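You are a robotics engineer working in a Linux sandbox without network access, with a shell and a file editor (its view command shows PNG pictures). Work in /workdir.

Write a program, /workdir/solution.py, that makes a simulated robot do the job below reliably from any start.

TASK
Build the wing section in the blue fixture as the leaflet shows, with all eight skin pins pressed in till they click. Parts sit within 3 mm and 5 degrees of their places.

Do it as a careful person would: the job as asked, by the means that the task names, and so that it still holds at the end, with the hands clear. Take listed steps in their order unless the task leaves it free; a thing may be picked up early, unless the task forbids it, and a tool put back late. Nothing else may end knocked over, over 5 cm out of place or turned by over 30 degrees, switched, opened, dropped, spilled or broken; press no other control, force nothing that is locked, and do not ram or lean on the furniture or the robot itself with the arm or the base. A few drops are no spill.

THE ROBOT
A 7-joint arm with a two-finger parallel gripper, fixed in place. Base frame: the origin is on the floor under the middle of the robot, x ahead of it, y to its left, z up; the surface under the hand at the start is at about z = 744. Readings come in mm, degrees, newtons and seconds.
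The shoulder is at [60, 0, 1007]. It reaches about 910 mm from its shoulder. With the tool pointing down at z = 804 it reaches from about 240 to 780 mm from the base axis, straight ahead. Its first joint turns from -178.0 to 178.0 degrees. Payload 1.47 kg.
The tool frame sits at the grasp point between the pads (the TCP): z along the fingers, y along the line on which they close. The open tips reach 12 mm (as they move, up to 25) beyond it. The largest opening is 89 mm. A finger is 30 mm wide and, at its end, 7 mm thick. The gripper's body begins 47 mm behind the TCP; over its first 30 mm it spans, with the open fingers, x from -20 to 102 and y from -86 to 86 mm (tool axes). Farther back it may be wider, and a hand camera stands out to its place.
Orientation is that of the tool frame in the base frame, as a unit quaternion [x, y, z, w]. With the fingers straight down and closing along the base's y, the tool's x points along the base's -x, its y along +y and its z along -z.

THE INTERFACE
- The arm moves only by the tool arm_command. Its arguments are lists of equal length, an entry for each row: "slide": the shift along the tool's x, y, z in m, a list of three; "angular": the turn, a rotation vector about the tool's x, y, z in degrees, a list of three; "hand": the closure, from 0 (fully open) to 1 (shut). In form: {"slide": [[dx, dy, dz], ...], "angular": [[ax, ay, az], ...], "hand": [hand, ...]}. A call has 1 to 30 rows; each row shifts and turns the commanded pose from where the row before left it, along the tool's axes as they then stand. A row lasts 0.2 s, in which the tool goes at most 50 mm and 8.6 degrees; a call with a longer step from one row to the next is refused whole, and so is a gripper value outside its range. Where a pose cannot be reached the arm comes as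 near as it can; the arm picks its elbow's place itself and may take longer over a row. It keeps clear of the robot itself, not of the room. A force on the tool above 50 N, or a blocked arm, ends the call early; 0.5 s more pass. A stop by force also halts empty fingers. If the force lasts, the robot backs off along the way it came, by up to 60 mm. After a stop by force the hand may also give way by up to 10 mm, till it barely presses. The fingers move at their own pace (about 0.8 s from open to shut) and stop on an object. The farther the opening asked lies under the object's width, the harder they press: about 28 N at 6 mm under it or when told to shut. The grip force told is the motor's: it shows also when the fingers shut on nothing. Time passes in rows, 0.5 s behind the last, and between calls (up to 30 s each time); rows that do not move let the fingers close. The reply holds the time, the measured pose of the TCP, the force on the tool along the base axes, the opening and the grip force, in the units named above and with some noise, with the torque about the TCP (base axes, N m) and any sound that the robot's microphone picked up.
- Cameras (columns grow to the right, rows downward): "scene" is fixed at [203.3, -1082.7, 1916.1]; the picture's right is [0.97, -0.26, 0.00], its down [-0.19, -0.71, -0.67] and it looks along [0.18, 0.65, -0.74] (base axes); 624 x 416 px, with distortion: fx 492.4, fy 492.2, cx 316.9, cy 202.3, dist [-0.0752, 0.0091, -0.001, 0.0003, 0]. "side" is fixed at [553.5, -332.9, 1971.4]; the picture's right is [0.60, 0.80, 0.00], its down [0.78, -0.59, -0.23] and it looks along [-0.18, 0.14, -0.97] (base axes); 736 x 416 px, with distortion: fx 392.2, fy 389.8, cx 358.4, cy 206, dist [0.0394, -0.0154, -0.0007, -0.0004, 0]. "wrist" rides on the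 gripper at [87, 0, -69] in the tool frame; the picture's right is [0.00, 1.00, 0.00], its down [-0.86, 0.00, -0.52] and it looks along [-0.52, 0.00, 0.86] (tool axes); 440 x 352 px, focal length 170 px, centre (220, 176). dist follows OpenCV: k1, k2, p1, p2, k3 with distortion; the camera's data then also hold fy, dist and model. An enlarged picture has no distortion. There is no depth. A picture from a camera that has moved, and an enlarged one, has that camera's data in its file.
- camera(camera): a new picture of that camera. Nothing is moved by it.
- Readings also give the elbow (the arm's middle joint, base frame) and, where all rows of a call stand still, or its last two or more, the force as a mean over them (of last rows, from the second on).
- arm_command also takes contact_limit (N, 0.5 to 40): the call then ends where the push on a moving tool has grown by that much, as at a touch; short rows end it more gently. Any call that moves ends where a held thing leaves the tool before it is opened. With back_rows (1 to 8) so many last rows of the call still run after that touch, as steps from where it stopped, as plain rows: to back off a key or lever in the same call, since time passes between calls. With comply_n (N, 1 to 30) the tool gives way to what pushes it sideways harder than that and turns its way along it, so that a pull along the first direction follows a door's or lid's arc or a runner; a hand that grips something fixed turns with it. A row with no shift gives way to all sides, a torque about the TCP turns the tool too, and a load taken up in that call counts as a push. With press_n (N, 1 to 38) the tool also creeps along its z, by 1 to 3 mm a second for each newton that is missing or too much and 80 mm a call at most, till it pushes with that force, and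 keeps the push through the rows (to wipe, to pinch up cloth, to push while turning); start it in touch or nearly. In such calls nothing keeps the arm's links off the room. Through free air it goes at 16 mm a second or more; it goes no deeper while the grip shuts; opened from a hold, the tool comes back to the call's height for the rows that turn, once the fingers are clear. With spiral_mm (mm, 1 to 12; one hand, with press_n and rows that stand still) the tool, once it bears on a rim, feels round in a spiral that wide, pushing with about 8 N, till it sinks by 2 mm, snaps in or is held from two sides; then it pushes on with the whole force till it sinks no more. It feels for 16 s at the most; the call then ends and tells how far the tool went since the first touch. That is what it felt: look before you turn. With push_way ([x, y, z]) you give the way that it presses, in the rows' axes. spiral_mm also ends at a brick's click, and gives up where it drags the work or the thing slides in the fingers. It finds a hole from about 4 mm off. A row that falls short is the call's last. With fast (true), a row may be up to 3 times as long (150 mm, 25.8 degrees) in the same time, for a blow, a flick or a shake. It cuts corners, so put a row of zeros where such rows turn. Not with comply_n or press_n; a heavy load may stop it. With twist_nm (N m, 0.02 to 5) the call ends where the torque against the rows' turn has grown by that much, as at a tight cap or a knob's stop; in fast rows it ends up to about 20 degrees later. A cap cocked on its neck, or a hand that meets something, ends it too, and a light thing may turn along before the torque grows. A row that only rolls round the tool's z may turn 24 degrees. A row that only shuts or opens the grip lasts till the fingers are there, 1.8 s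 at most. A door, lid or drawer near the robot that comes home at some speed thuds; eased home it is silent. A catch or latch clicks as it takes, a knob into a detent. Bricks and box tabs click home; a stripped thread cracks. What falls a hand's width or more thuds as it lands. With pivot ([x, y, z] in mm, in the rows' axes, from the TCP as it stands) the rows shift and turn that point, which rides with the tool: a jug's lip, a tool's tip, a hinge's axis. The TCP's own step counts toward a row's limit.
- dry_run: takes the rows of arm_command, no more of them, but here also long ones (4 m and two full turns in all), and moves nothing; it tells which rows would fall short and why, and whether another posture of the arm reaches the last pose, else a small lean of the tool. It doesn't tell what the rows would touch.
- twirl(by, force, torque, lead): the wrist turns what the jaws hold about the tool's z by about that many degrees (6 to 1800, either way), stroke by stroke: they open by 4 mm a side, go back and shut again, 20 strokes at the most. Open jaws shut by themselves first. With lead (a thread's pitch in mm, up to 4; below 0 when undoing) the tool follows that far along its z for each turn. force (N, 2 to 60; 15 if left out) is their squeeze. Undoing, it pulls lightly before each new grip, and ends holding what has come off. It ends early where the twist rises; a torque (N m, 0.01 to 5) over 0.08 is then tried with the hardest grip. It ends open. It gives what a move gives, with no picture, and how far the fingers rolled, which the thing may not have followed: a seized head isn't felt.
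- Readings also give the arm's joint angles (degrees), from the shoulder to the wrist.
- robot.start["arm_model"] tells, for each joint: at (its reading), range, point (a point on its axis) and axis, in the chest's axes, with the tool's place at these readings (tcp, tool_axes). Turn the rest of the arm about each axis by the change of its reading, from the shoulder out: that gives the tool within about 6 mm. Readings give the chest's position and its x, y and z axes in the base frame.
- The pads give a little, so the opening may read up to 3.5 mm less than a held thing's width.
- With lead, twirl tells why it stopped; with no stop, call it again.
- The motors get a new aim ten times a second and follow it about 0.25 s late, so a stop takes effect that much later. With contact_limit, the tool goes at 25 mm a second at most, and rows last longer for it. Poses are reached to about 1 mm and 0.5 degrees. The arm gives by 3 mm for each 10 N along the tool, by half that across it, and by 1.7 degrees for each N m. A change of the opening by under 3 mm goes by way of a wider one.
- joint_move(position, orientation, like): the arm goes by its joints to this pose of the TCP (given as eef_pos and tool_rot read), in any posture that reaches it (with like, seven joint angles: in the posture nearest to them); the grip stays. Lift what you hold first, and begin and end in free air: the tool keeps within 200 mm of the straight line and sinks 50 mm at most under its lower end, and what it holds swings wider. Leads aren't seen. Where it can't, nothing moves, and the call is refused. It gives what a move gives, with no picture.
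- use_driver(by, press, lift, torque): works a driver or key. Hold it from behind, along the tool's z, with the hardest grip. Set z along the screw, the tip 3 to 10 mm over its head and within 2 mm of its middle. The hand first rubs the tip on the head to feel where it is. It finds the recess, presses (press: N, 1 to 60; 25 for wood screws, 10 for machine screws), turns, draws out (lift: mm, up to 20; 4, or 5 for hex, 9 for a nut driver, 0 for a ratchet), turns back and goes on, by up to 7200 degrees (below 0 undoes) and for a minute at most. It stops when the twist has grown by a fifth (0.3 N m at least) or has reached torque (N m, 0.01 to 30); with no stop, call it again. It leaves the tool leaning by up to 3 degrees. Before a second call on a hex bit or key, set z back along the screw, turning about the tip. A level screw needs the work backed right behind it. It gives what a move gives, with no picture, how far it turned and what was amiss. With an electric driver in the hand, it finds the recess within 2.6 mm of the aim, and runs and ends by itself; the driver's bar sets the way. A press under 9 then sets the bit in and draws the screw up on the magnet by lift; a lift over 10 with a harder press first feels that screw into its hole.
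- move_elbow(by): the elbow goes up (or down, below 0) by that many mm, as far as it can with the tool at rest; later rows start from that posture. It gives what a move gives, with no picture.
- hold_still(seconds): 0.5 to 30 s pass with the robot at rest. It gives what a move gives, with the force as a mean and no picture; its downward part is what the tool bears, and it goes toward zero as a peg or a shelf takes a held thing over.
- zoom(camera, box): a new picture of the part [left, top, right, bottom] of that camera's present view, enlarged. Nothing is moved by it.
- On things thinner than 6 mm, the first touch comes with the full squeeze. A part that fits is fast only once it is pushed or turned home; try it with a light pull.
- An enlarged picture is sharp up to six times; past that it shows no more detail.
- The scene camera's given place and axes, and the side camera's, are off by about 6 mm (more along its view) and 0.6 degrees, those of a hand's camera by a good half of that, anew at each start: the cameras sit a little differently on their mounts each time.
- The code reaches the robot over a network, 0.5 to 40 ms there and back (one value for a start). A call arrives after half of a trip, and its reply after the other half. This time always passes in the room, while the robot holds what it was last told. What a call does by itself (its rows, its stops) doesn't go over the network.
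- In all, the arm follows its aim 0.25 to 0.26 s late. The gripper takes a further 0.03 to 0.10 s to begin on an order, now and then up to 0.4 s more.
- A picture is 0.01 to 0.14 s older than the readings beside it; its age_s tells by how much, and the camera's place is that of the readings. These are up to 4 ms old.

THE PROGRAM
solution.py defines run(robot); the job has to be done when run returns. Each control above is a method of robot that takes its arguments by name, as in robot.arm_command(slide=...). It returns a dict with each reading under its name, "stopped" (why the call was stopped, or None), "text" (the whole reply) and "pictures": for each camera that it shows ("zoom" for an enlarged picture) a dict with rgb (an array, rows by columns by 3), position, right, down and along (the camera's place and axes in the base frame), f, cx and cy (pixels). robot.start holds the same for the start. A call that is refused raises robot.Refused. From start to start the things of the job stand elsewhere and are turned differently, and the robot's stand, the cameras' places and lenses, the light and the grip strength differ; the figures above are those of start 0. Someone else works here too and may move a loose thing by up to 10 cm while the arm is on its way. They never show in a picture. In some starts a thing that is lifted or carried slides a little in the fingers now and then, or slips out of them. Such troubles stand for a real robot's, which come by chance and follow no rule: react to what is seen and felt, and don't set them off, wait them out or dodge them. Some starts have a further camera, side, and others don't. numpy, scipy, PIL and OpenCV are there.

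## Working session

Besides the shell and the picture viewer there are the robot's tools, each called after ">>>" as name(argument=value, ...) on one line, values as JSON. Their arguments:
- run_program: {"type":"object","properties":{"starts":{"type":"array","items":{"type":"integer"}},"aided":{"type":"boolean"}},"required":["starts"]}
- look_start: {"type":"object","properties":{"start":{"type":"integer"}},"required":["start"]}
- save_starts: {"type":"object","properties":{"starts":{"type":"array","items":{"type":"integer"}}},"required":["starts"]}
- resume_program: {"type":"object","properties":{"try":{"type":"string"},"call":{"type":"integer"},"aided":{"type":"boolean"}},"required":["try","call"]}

Start 0 reads:
time_s: 0.0
eef_pos: [385.6, 109.9, 1103.5]
tool_rot: [-0.001, 1.0, 0.0, 0.0]
contact_force: [0.0, -0.3, 0.3]
wrist_torque: [0.01, 0.0, -0.02]
finger_gap: 88.7
gripper_force: 0.0
joint angles: [60.6, -31.1, -30.1, 118.5, -15.0, 89.0, -145.7]
elbow: [30.2, -111.9, 1280.4]
chest position: [-0.0, -0.1, 1007.0]
chest axes: [[1.0, 0.0, 0.0], [0.0, 1.0, 0.0], [0.0, 0.0, 1.0]]
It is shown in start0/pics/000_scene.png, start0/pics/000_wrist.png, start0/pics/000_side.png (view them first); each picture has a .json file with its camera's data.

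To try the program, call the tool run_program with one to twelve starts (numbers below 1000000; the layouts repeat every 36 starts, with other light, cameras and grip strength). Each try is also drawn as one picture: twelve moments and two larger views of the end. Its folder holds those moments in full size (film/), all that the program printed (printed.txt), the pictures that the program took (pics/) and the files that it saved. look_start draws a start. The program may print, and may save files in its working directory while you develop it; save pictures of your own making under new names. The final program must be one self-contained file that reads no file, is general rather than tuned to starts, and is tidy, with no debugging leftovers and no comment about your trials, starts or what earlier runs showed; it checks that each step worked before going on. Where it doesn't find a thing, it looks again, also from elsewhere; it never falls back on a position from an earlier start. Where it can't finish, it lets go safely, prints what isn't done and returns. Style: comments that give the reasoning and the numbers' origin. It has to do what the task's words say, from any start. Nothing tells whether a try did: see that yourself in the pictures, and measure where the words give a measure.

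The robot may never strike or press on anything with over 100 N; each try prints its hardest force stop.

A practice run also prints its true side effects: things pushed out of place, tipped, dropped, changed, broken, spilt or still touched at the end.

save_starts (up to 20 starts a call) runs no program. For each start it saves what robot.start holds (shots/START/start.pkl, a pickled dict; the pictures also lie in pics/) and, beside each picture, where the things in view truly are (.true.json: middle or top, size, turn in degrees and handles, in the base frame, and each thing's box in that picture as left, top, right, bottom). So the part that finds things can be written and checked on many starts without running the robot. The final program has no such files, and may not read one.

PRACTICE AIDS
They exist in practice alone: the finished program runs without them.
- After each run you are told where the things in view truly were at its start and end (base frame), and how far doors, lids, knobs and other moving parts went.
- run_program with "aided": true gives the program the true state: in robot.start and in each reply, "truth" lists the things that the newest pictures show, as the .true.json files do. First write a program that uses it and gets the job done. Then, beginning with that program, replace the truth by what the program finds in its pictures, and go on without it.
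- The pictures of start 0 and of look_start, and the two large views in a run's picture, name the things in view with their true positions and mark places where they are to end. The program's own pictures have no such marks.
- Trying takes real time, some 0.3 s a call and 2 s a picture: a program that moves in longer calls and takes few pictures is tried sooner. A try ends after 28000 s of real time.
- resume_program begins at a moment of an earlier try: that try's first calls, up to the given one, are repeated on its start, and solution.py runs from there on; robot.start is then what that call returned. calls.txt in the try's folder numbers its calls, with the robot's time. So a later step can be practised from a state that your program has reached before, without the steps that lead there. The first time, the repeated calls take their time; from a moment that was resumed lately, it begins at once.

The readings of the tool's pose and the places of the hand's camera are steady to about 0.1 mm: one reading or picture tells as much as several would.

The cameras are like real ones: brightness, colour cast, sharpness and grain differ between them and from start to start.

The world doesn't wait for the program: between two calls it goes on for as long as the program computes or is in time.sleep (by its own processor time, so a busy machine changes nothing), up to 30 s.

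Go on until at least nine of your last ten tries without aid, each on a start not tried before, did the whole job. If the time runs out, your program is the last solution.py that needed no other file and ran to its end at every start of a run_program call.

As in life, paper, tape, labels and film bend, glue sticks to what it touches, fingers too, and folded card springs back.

```bash
cd /workdir; ls -laR . | head -50; cat start0/pics/*.json; nproc; free -g; python3 -c "import cv2, scipy, numpy; print(cv2.__version__, scipy.__version__, numpy.__version__)"
```

```text
.:
total 16
drwxr-xr-x  4 agent agent 4096 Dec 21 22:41 .
drwxr-xr-x 22 root  root  4096 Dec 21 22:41 ..
drwxr-xr-x  2 agent agent 4096 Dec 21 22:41 pics
drwxr-xr-x  3 agent agent 4096 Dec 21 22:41 start0

./pics:
total 8
drwxr-xr-x 2 agent agent 4096 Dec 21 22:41 .
drwxr-xr-x 4 agent agent 4096 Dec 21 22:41 ..

./start0:
total 12
drwxr-xr-x 3 agent agent 4096 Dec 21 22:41 .
drwxr-xr-x 4 agent agent 4096 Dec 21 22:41 ..
drwxr-xr-x 2 agent agent 4096 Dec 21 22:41 pics

./start0/pics:
total 1048
drwxr-xr-x 2 agent agent   4096 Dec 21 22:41 .
drwxr-xr-x 3 agent agent   4096 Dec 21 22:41 ..
-rw-r--r-- 1 agent agent    275 Jan  1  1970 000_scene.json
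-rw-r--r-- 1 agent agent 389594 Jan  1  1970 000_scene.png
-rw-r--r-- 1 agent agent    275 Jan  1  1970 000_side.json
-rw-r--r-- 1 agent agent 421276 Jan  1  1970 000_side.png
-rw-r--r-- 1 agent agent    193 Jan  1  1970 000_wrist.json
-rw-r--r-- 1 agent agent 234698 Jan  1  1970 000_wrist.png
{"position": [203.3, -1082.7, 1916.1], "right": [0.9653, -0.261, 0.0], "down": [-0.1929, -0.7136, -0.6735], "along": [0.1758, 0.6502, -0.7392], "f": 492.4, "cx": 316.9, "cy": 202.3, "fy": 492.2, "dist": [-0.0752, 0.0091, -0.001, 0.0003, 0], "model": "radial", "age_s": 0.074}{"position": [553.5, -332.9, 1971.4], "right": [0.6026, 0.798, 0.0], "down": [0.7768, -0.5866, -0.2291], "along": [-0.1829, 0.1381, -0.9734], "f": 392.2, "cx": 358.4, "cy": 206.0, "fy": 389.8, "dist": [0.0394, -0.0154, -0.0007, -0.0004, 0], "model": "radial", "age_s": 0.074}{"position": [299.7, 109.7, 1172.5], "right": [-0.0022, 1.0, 0.0001], "down": [0.8555, 0.0019, 0.5178], "along": [0.5178, 0.0012, -0.8555], "f": 170.4, "cx": 220.0, "cy": 176.0, "age_s": 0.095}2
               total        used        free      shared  buff/cache   available
Mem:               3           0           3           0           0           3
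Swap:              0           0           0
4.12.0 1.16.1 2.3.5
```

View /workdir/start0/pics/000_scene.png

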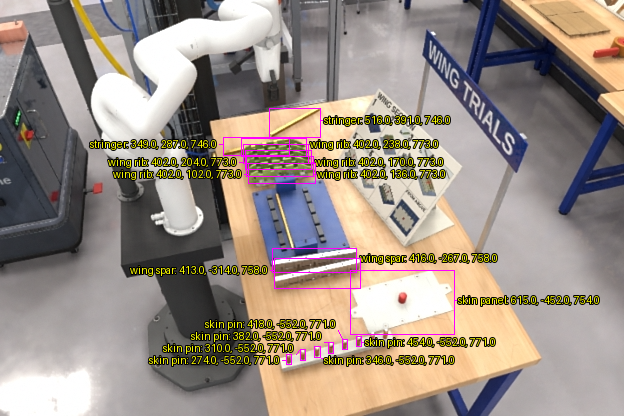

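View /workdir/start0/pics/000_wrist.png

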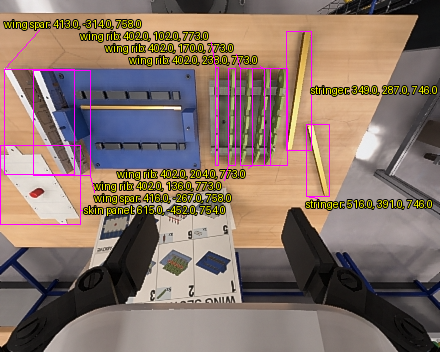

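View /workdir/start0/pics/000_side.png

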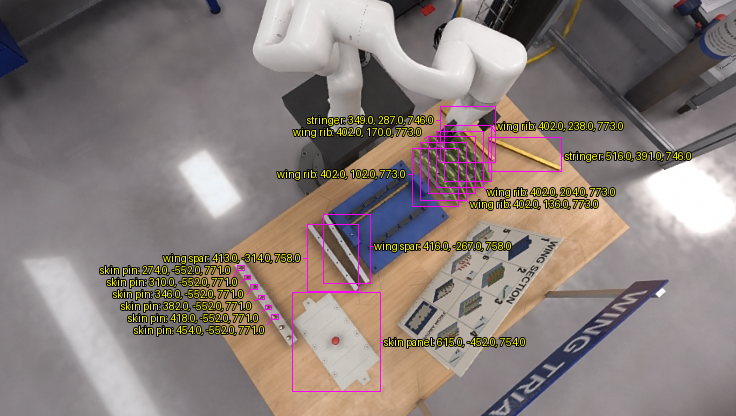

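>>> save_starts(starts=[0,1,2,3,4,5,6,7,8,9,10,11,12,13,14,15,16,17,18,19])

```text
shots/0: start.pkl, pics/000_scene.true.json, pics/000_wrist.true.json, pics/000_side.true.json
shots/1: start.pkl, pics/000_scene.true.json, pics/000_wrist.true.json, pics/000_side.true.json
shots/2: start.pkl, pics/000_scene.true.json, pics/000_wrist.true.json, pics/000_side.true.json
shots/3: start.pkl, pics/000_scene.true.json, pics/000_wrist.true.json, pics/000_side.true.json
shots/4: start.pkl, pics/000_scene.true.json, pics/000_wrist.true.json, pics/000_side.true.json
shots/5: start.pkl, pics/000_scene.true.json, pics/000_wrist.true.json, pics/000_side.true.json
shots/6: start.pkl, pics/000_scene.true.json, pics/000_wrist.true.json, pics/000_side.true.json
shots/7: start.pkl, pics/000_scene.true.json, pics/000_wrist.true.json, pics/000_side.true.json
shots/8: start.pkl, pics/000_scene.true.json, pics/000_wrist.true.json, pics/000_side.true.json
shots/9: start.pkl, pics/000_scene.true.json, pics/000_wrist.true.json, pics/000_side.true.json
shots/10: start.pkl, pics/000_scene.true.json, pics/000_wrist.true.json, pics/000_side.true.json
shots/11: start.pkl, pics/000_scene.true.json, pics/000_wrist.true.json, pics/000_side.true.json
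shots/12: start.pkl, pics/000_scene.true.json, pics/000_wrist.true.json, pics/000_side.true.json
shots/13: start.pkl, pics/000_scene.true.json, pics/000_wrist.true.json, pics/000_side.true.json
shots/14: start.pkl, pics/000_scene.true.json, pics/000_wrist.true.json, pics/000_side.true.json
shots/15: start.pkl, pics/000_scene.true.json, pics/000_wrist.true.json, pics/000_side.true.json
shots/16: start.pkl, pics/000_scene.true.json, pics/000_wrist.true.json, pics/000_side.true.json
shots/17: start.pkl, pics/000_scene.true.json, pics/000_wrist.true.json, pics/000_side.true.json
shots/18: start.pkl, pics/000_scene.true.json, pics/000_wrist.true.json, pics/000_side.true.json
shots/19: start.pkl, pics/000_scene.true.json, pics/000_wrist.true.json, pics/000_side.true.json
```

```bash
cd /workdir; cat > solution.py <<'EOF'
import pickle, numpy as np
from PIL import Image
def run(robot):
    s = robot.start
    for k,v in s.items():
        if k!='pictures': print(k, v)
    print([m for m in dir(robot)])
    r = robot.zoom(camera='scene', box=[340,80,490,250])
    print(r['text'])
    r = robot.zoom(camera='scene', box=[220,100,380,300])
    r = robot.zoom(camera='side', box=[390,215,570,385])
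    r = robot.zoom(camera='wrist', box=[90,180,250,310])
    r = robot.zoom(camera='wrist', box=[50,60,210,180])
    r = robot.zoom(camera='wrist', box=[190,50,330,180])
    print(r['text'])
    print({k:(v if k!='rgb' else v.shape) for k,v in r['pictures']['zoom'].items()})
EOF
```

```text
(no output)
```

>>> run_program(starts=[0], aided=true)

```text
start 0: the program ran to its end; ended at 0 s after 6 calls; force stops 0; side effects: none; picture: runs/002_start0/film.png
truly, at the start (base frame, mm): wing rib middle [402.0, 238.0, 773.0], turned -90.0 degrees; wing rib middle [402.0, 204.0, 773.0], turned -90.0 degrees; wing rib middle [402.0, 170.0, 773.0], turned -90.0 degrees; wing rib middle [402.0, 136.0, 773.0], turned -90.0 degrees; wing rib middle [402.0, 102.0, 773.0], turned -90.0 degrees; wing spar middle [416.0, -267.0, 758.0], turned -4.0 degrees; stringer middle [349.0, 287.0, 746.0], turned 4.0 degrees; wing spar middle [413.0, -314.0, 758.0], turned 0.0 degrees; stringer middle [516.0, 391.0, 746.0], turned 27.0 degrees; skin panel middle [615.0, -452.0, 754.0], turned 1.0 degrees; skin pin middle [274.0, -552.0, 771.0], turned 0.0 degrees; skin pin middle [310.0, -552.0, 771.0], turned 0.0 degrees; skin pin middle [346.0, -552.0, 771.0], turned 0.0 degrees; skin pin middle [382.0, -552.0, 771.0], turned 0.0 degrees; skin pin middle [418.0, -552.0, 771.0], turned 0.0 degrees; skin pin middle [454.0, -552.0, 771.0], turned 0.0 degrees
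truly, at the end (base frame, mm): wing rib middle [402.0, 238.0, 773.0], turned -90.0 degrees; wing rib middle [402.0, 204.0, 773.0], turned -90.0 degrees; wing rib middle [402.0, 170.0, 773.0], turned -90.0 degrees; wing rib middle [402.0, 136.0, 773.0], turned -90.0 degrees; wing rib middle [402.0, 102.0, 773.0], turned -90.0 degrees; wing spar middle [416.0, -267.0, 758.0], turned -4.0 degrees; stringer middle [349.0, 287.0, 746.0], turned 4.0 degrees; wing spar middle [413.0, -314.0, 758.0], turned 0.0 degrees; stringer middle [516.0, 391.0, 746.0], turned 27.0 degrees; skin panel middle [615.0, -452.0, 754.0], turned 1.0 degrees; skin pin middle [274.0, -552.0, 771.0], turned 0.0 degrees; skin pin middle [310.0, -552.0, 771.0], turned 0.0 degrees; skin pin middle [346.0, -552.0, 771.0], turned 0.0 degrees; skin pin middle [382.0, -552.0, 771.0], turned 0.0 degrees; skin pin middle [418.0, -552.0, 771.0], turned 0.0 degrees; skin pin middle [454.0, -552.0, 771.0], turned 0.0 degrees
0, 752.0]}, {'name': 'skin panel', 'centre': [615.0, -452.0, 754.0], 'size': [296.0, 138.0, 29.0], 'yaw': 1.0, 'tilt': 0, 'foot_top_z': [740.0, 769.0]}, {'name': 'skin pin', 'centre': [274.0, -552.0, 771.0], 'size': [12.0, 12.0, 51.0], 'yaw': 0.0, 'tilt': 0, 'foot_top_z': [746.0, 797.0]}, {'name': 'skin pin', 'centre': [310.0, -552.0, 771.0], 'size': [12.0, 12.0, 51.0], 'yaw': 0.0, 'tilt': 0, 'foot_top_z': [746.0, 797.0]}, {'name': 'skin pin', 'centre': [346.0, -552.0, 771.0], 'size': [12.0, 12.0, 51.0], 'yaw': 0.0, 'tilt': 0, 'foot_top_z': [746.0, 797.0]}, {'name': 'skin pin', 'centre': [382.0, -552.0, 771.0], 'size': [12.0, 12.0, 51.0], 'yaw': 0.0, 'tilt': 0, 'foot_top_z': [746.0, 797.0]}, {'name': 'skin pin', 'centre': [418.0, -552.0, 771.0], 'size': [12.0, 12.0, 51.0], 'yaw': 0.0, 'tilt':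 0, 'foot_top_z': [746.0, 797.0]}, {'name': 'skin pin', 'centre': [454.0, -552.0, 771.0], 'size': [12.0, 12.0, 51.0], 'yaw': 0.0, 'tilt': 0, 'foot_top_z': [746.0, 797.0]}]
arm_model {'at': [60.56, -31.05, -30.13, 118.54, -15.01, 88.96, -145.67], 'range': [[-175.0, 175.0], [-116.0, 118.0], [-175.0, 175.0], [-3.0, 181.0], [-175.0, 175.0], [-95.0, 178.0], [-175.0, 175.0]], 'point': [[60.0, 0.0, 0.0], [60.0, 0.0, 0.0], [-14.3, -131.6, 251.0], [27.8, -110.7, 274.4], [322.8, 66.9, 343.3], [322.8, 66.9, 343.3], [385.6, 109.9, 246.4]], 'axis': [[0.0, 0.0, 1.0], [-0.8709, 0.4915, 0.0], [-0.2535, -0.4492, 0.8567], [-0.5419, 0.7996, 0.2589], [0.8251, 0.5648, -0.0173], [-0.5648, 0.8252, 0.0], [0.0006, 0.0005, -1.0]], 'slides': [False, False, False, False, False, False, False], 'tcp': [385.7, 109.9, 96.6], 'tool_axes': [[-1.0, -0.001, -0.0006], [-0.001, 1.0, 0.0005], [0.0006, 0.0005, -1.0]]}
['Refused', '__class__', '__delattr__', '__dict__', '__dir__', '__doc__', '__eq__', '__firstlineno__', '__format__', '__ge__', '__getattr__', '__getattribute__', '__getstate__', '__gt__', '__hash__', '__init__', '__init_subclass__', '__le__', '__lt__', '__module__', '__ne__', '__new__', '__reduce__', '__reduce_ex__', '__repr__', '__setattr__', '__sizeof__', '__static_attributes__', '__str__', '__subclasshook__', '__weakref__', '_answer', '_n', 'start']
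2.40 times; it has an f, cx and cy of its own
2.71 times; it has an f, cx and cy of its own
{'position': array([ 299.7,  109.7, 1172.4]), 'right': array([-1.7e-03,  1.0e+00,  1.0e-04]), 'down': array([0.8557, 0.0014, 0.5174]), 'along': array([ 0.5174,  0.001 , -0.8557]), 'f': 461.3, 'cx': 111.7, 'cy': 341.2, 'age_s': 0.092, 'rgb': (352, 440, 3)}
```

```bash
cd /workdir; ls -R runs | head -60; cat runs/002_start0/printed.txt | head -c 6000; cat shots/0/pics/000_scene.true.json
```

```text
runs:
002_start0

runs/002_start0:
calls.txt
film
film.png
pics
printed.txt
solution.py

runs/002_start0/film:
00_0s.png
01_0s.png
02_0s.png
03_0s.png
04_0s.png
05_0s.png
06_0s.png
07_0s.png
08_0s.png
09_0s.png
10_0s.png
11_0s.png

runs/002_start0/pics:
000_scene.json
000_scene.png
000_side.json
000_side.png
000_wrist.json
000_wrist.png
001_zoom.json
001_zoom.png
002_zoom.json
002_zoom.png
003_zoom.json
003_zoom.png
004_zoom.json
004_zoom.png
005_zoom.json
005_zoom.png
006_zoom.json
006_zoom.png
stopped None
text time_s: 0.0
eef_pos: [385.6, 109.9, 1103.5]
tool_rot: [-0.001, 1.0, 0.0, 0.0]
contact_force: [0.0, -0.3, 0.3]
wrist_torque: [0.01, 0.0, -0.02]
finger_gap: 88.7
gripper_force: 0.0
joint angles: [60.6, -31.1, -30.1, 118.5, -15.0, 89.0, -145.7]
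elbow: [30.2, -111.9, 1280.4]
chest position: [-0.0, -0.1, 1007.0]
chest axes: [[1.0, 0.0, 0.0], [0.0, 1.0, 0.0], [0.0, 0.0, 1.0]]
time_s 0.0
eef_pos [385.6, 109.9, 1103.5]
tool_rot [-0.001, 1.0, 0.0, 0.0]
contact_force [0.0, -0.3, 0.3]
wrist_torque [0.01, 0.0, -0.02]
finger_gap 88.7
gripper_force 0.0
joint angles [60.6, -31.1, -30.1, 118.5, -15.0, 89.0, -145.7]
elbow [30.2, -111.9, 1280.4]
chest position [-0.0, -0.1, 1007.0]
chest axes [[1.0, 0.0, 0.0], [0.0, 1.0, 0.0], [0.0, 0.0, 1.0]]
truth [{'name': 'wing rib', 'centre': [402.0, 238.0, 773.0], 'size': [6.0, 231.0, 50.0], 'yaw': -90.0, 'tilt': 0, 'foot_top_z': [748.0, 798.0]}, {'name': 'wing rib', 'centre': [402.0, 204.0, 773.0], 'size': [6.0, 231.0, 50.0], 'yaw': -90.0, 'tilt': 0, 'foot_top_z': [748.0, 798.0]}, {'name': 'wing rib', 'centre': [402.0, 170.0, 773.0], 'size': [6.0, 231.0, 50.0], 'yaw': -90.0, 'tilt': 0, 'foot_top_z': [748.0, 798.0]}, {'name': 'wing rib', 'centre': [402.0, 136.0, 773.0], 'size': [6.0, 231.0, 50.0], 'yaw': -90.0, 'tilt': 0, 'foot_top_z': [748.0, 798.0]}, {'name': 'wing rib', 'centre': [402.0, 102.0, 773.0], 'size': [6.0, 231.0, 50.0], 'yaw': -90.0, 'tilt': 0, 'foot_top_z': [748.0, 798.0]}, {'name': 'wing spar', 'centre': [416.0, -267.0, 758.0], 'size': [244.0, 14.0, 36.0], 'yaw': -4.0, 'tilt': 0, 'foot_top_z': [740.0, 776.0]}, {'name': 'stringer', 'centre': [349.0, 287.0, 746.0], 'size': [244.0, 12.0, 12.0], 'yaw': 4.0, 'tilt': 0, 'foot_top_z': [740.0, 752.0]}, {'name': 'wing spar', 'centre': [413.0, -314.0, 758.0], 'size': [244.0, 14.0, 36.0], 'yaw': 0.0, 'tilt': 0, 'foot_top_z': [740.0, 776.0]}, {'name': 'stringer', 'centre': [516.0, 391.0, 746.0], 'size': [244.0, 12.0, 12.0], 'yaw': 27.0, 'tilt': 0, 'foot_top_z': [740.0, 752.0]}, {'name': 'skin panel', 'centre': [615.0, -452.0, 754.0],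 'size': [296.0, 138.0, 29.0], 'yaw': 1.0, 'tilt': 0, 'foot_top_z': [740.0, 769.0]}, {'name': 'skin pin', 'centre': [274.0, -552.0, 771.0], 'size': [12.0, 12.0, 51.0], 'yaw': 0.0, 'tilt': 0, 'foot_top_z': [746.0, 797.0]}, {'name': 'skin pin', 'centre': [310.0, -552.0, 771.0], 'size': [12.0, 12.0, 51.0], 'yaw': 0.0, 'tilt': 0, 'foot_top_z': [746.0, 797.0]}, {'name': 'skin pin', 'centre': [346.0, -552.0, 771.0], 'size': [12.0, 12.0, 51.0], 'yaw': 0.0, 'tilt': 0, 'foot_top_z': [746.0, 797.0]}, {'name': 'skin pin', 'centre': [382.0, -552.0, 771.0], 'size': [12.0, 12.0, 51.0], 'yaw': 0.0, 'tilt': 0, 'foot_top_z': [746.0, 797.0]}, {'name': 'skin pin', 'centre': [418.0, -552.0, 771.0], 'size': [12.0, 12.0, 51.0], 'yaw': 0.0, 'tilt': 0, 'foot_top_z': [746.0, 797.0]}, {'name': 'skin pin', 'centre': [454.0, -552.0, 771.0], 'size': [12.0, 12.0, 51.0], 'yaw': 0.0, 'tilt': 0, 'foot_top_z': [746.0, 797.0]}]
arm_model {'at': [60.56, -31.05, -30.13, 118.54, -15.01, 88.96, -145.67], 'range': [[-175.0, 175.0], [-116.0, 118.0], [-175.0, 175.0], [-3.0, 181.0], [-175.0, 175.0], [-95.0, 178.0], [-175.0, 175.0]], 'point': [[60.0, 0.0, 0.0], [60.0, 0.0, 0.0], [-14.3, -131.6, 251.0], [27.8, -110.7, 274.4], [322.8, 66.9, 343.3], [322.8, 66.9, 343.3], [385.6, 109.9, 246.4]], 'axis': [[0.0, 0.0, 1.0], [-0.8709, 0.4915, 0.0], [-0.2535, -0.4492, 0.8567], [-0.5419, 0.7996, 0.2589], [0.8251, 0.5648, -0.0173], [-0.5648, 0.8252, 0.0], [0.0006, 0.0005, -1.0]], 'slides': [False, False, False, False, False, False, False], 'tcp': [385.7, 109.9, 96.6], 'tool_axes': [[-1.0, -0.001, -0.0006], [-0.001, 1.0, 0.0005], [0.0006, 0.0005, -1.0]]}
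['Refused', '__class__', '__delattr__', '__dict__', '__dir__', '__doc__', '__eq__', '__firstlineno__', '__format__', '__ge__', '__getattr__', '__getattribute__', '__getstate__', '__gt__', '__hash__', '__init__', '__init_subclass__', '__le__', '__lt__', '__module__', '__ne__', '__new__', '__reduce__', '__reduce_ex__', '__repr__', '__setattr__', '__sizeof__', '__static_attributes__', '__str__', '__subclasshook__', '__weakref__', '_answer', '_n', 'start']
2.40 times; it has an f, cx and cy of its own
2.71 times; it has an f, cx and cy of its own
{'position': array([ 299.7,  109.7, 1172.4]), 'right': array([-1.7e-03,  1.0e+00,  1.0e-04]), 'down': array([0.8557, 0.0014, 0.5174]), 'along': array([ 0.5174,  0.001 , -0.8557]), 'f': 461.3, 'cx': 111.7, 'cy': 341.2, 'age_s': 0.092, 'rgb': (352, 440, 3)}
{"time_s": 0.0, "things": [{"name": "wing rib", "centre": [402.0, 238.0, 773.0], "size": [6.0, 231.0, 50.0], "yaw": -90.0, "tilt": 0, "foot_top_z": [748.0, 798.0], "box": [241, 138, 306, 156]}, {"name": "wing rib", "centre": [402.0, 204.0, 773.0], "size": [6.0, 231.0, 50.0], "yaw": -90.0, "tilt": 0, "foot_top_z": [748.0, 798.0], "box": [243, 144, 308, 163]}, {"name": "wing rib", "centre": [402.0, 170.0, 773.0], "size": [6.0, 231.0, 50.0], "yaw": -90.0, "tilt": 0, "foot_top_z": [748.0, 798.0], "box": [245, 150, 311, 169]}, {"name": "wing rib", "centre": [402.0, 136.0, 773.0], "size": [6.0, 231.0, 50.0], "yaw": -90.0, "tilt": 0, "foot_top_z": [748.0, 798.0], "box": [246, 156, 313, 176]}, {"name": "wing rib", "centre": [402.0, 102.0, 773.0], "size": [6.0, 231.0, 50.0], "yaw": -90.0, "tilt": 0, "foot_top_z": [748.0, 798.0], "box": [248, 163, 315, 183]}, {"name": "wing spar", "centre": [416.0, -267.0, 758.0], "size": [244.0, 14.0, 36.0], "yaw": -4.0, "tilt": 0, "foot_top_z": [740.0, 776.0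], "box": [272, 248, 356, 272]}, {"name": "stringer", "centre": [349.0, 287.0, 746.0], "size": [244.0, 12.0, 12.0], "yaw": 4.0, "tilt": 0, "foot_top_z": [740.0, 752.0], "box": [223, 137, 289, 155]}, {"name": "wing spar", "centre": [413.0, -314.0, 758.0], "size": [244.0, 14.0, 36.0], "yaw": 0.0, "tilt": 0, "foot_top_z": [740.0, 776.0], "box": [274, 258, 360, 288]}, {"name": "stringer", "centre": [516.0, 391.0, 746.0], "size": [244.0, 12.0, 12.0], "yaw": 27.0, "tilt": 0, "foot_top_z": [740.0, 752.0], "box": [269, 108, 320, 137]}, {"name": "skin panel", "centre": [615.0, -452.0, 754.0], "size": [296.0, 138.0, 29.0], "yaw": 1.0, "tilt": 0, "foot_top_z": [740.0, 769.0], "box": [350, 270, 454, 334]}, {"name": "skin pin", "centre": [274.0, -552.0, 771.0], "size": [12.0, 12.0, 51.0], "yaw": 0.0, "tilt": 0, "foot_top_z": [746.0, 797.0], "box": [286, 354, 291, 364]}, {"name": "skin pin", "centre": [310.0, -552.0, 771.0], "size": [12.0, 12.0, 51.0], "yaw": 0.0, "tilt": 0, "foot_top_z": [746.0, 797.0], "box": [300, 349, 305, 360]}, {"name": "skin pin", "centre": [346.0, -552.0, 771.0], "size": [12.0, 12.0, 51.0], "yaw": 0.0, "tilt": 0, "foot_top_z": [746.0, 797.0], "box": [314, 346, 320, 357]}, {"name": "skin pin", "centre": [382.0, -552.0, 771.0], "size": [12.0, 12.0, 51.0], "yaw": 0.0, "tilt": 0, "foot_top_z": [746.0, 797.0], "box": [328, 342, 333, 353]}, {"name": "skin pin", "centre": [418.0, -552.0, 771.0], "size": [12.0, 12.0, 51.0], "yaw": 0.0, "tilt": 0, "foot_top_z": [746.0, 797.0], "box": [342, 339, 347, 349]}, {"name": "skin pin", "centre": [454.0, -552.0, 771.0], "size": [12.0, 12.0, 51.0], "yaw": 0.0, "tilt": 0, "foot_top_z": [746.0, 797.0], "box": [356, 336, 361, 346]}]}
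```

View /workdir/runs/002_start0/film.png

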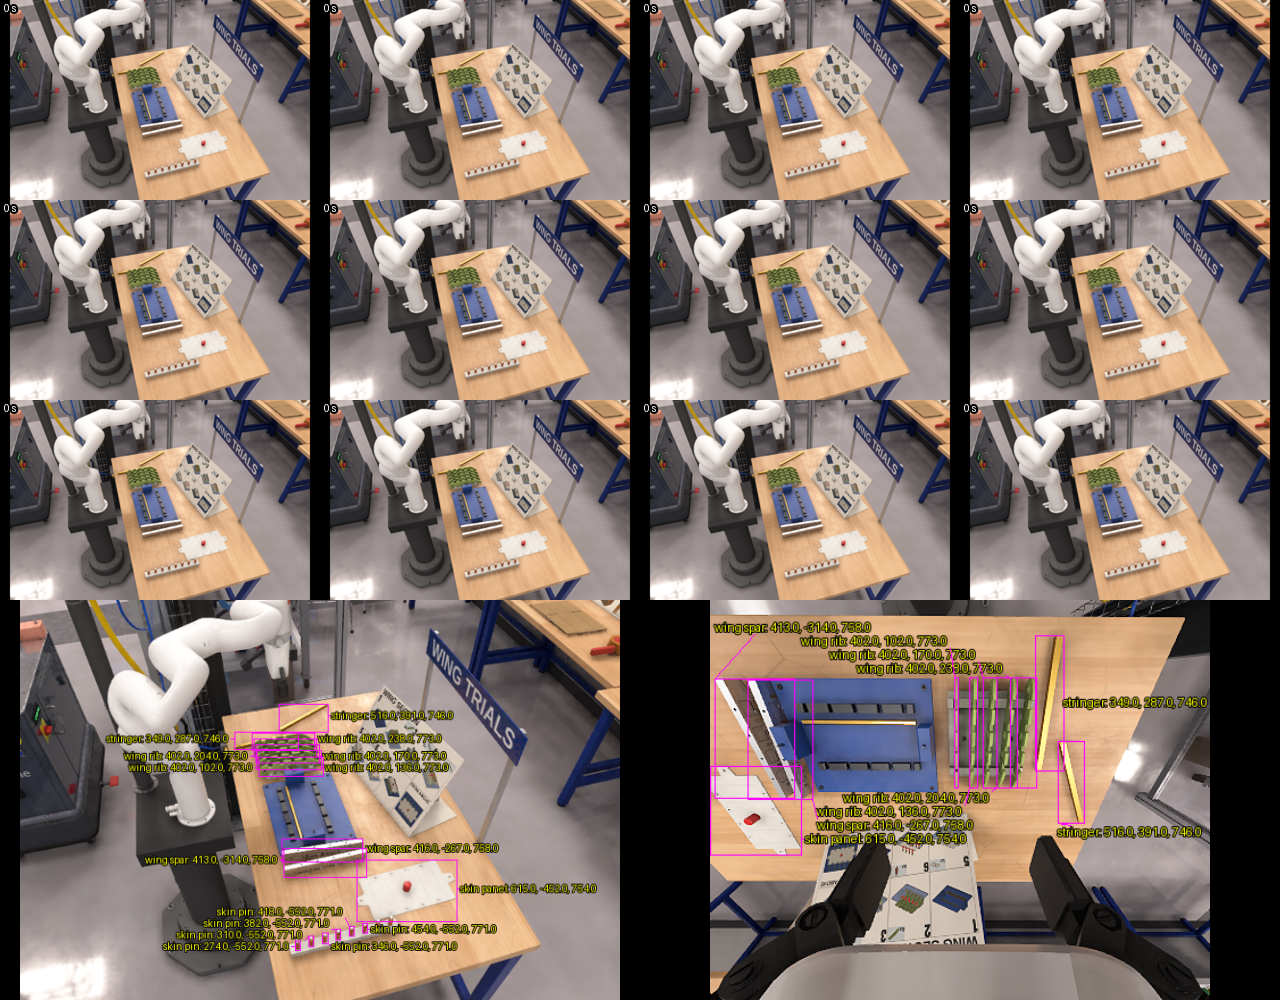

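View /workdir/runs/002_start0/pics/001_zoom.png

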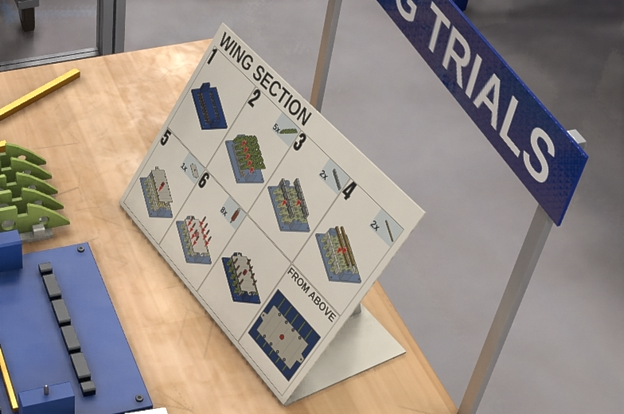

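View /workdir/runs/002_start0/pics/005_zoom.png

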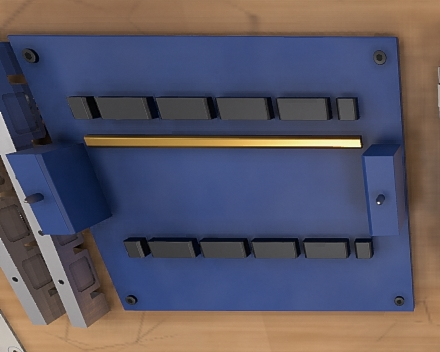

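View /workdir/runs/002_start0/pics/006_zoom.png

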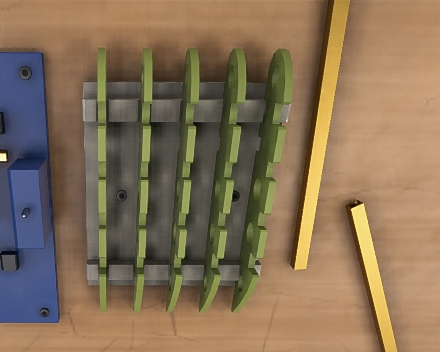

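```bash
cd /workdir; python3 -c "
from PIL import Image
import glob
ims=[Image.open(f'shots/{i}/pics/000_scene.png') for i in range(12)]
print([i.size for i in ims])
W=Image.new('RGB',(4*480,3*340))
for k,im in enumerate(ims):
    im=im.copy(); im.thumbnail((480,340)); W.paste(im,((k%4)*480,(k//4)*340))
W.save('pics/scenes.png')
ims=[Image.open(f'shots/{i}/pics/000_wrist.png') for i in range(12)]
print([i.size for i in ims])
W=Image.new('RGB',(4*440,3*352))
for k,im in enumerate(ims):
    W.paste(im,((k%4)*440,(k//4)*352))
W.save('pics/wrists.png')
"
```

```text
[(624, 416), (624, 416), (624, 416), (624, 416), (624, 416), (624, 416), (624, 416), (624, 416), (624, 416), (624, 416), (624, 416), (624, 416)]
[(440, 352), (440, 352), (440, 352), (440, 352), (440, 352), (440, 352), (440, 352), (440, 352), (440, 352), (440, 352), (440, 352), (440, 352)]
```

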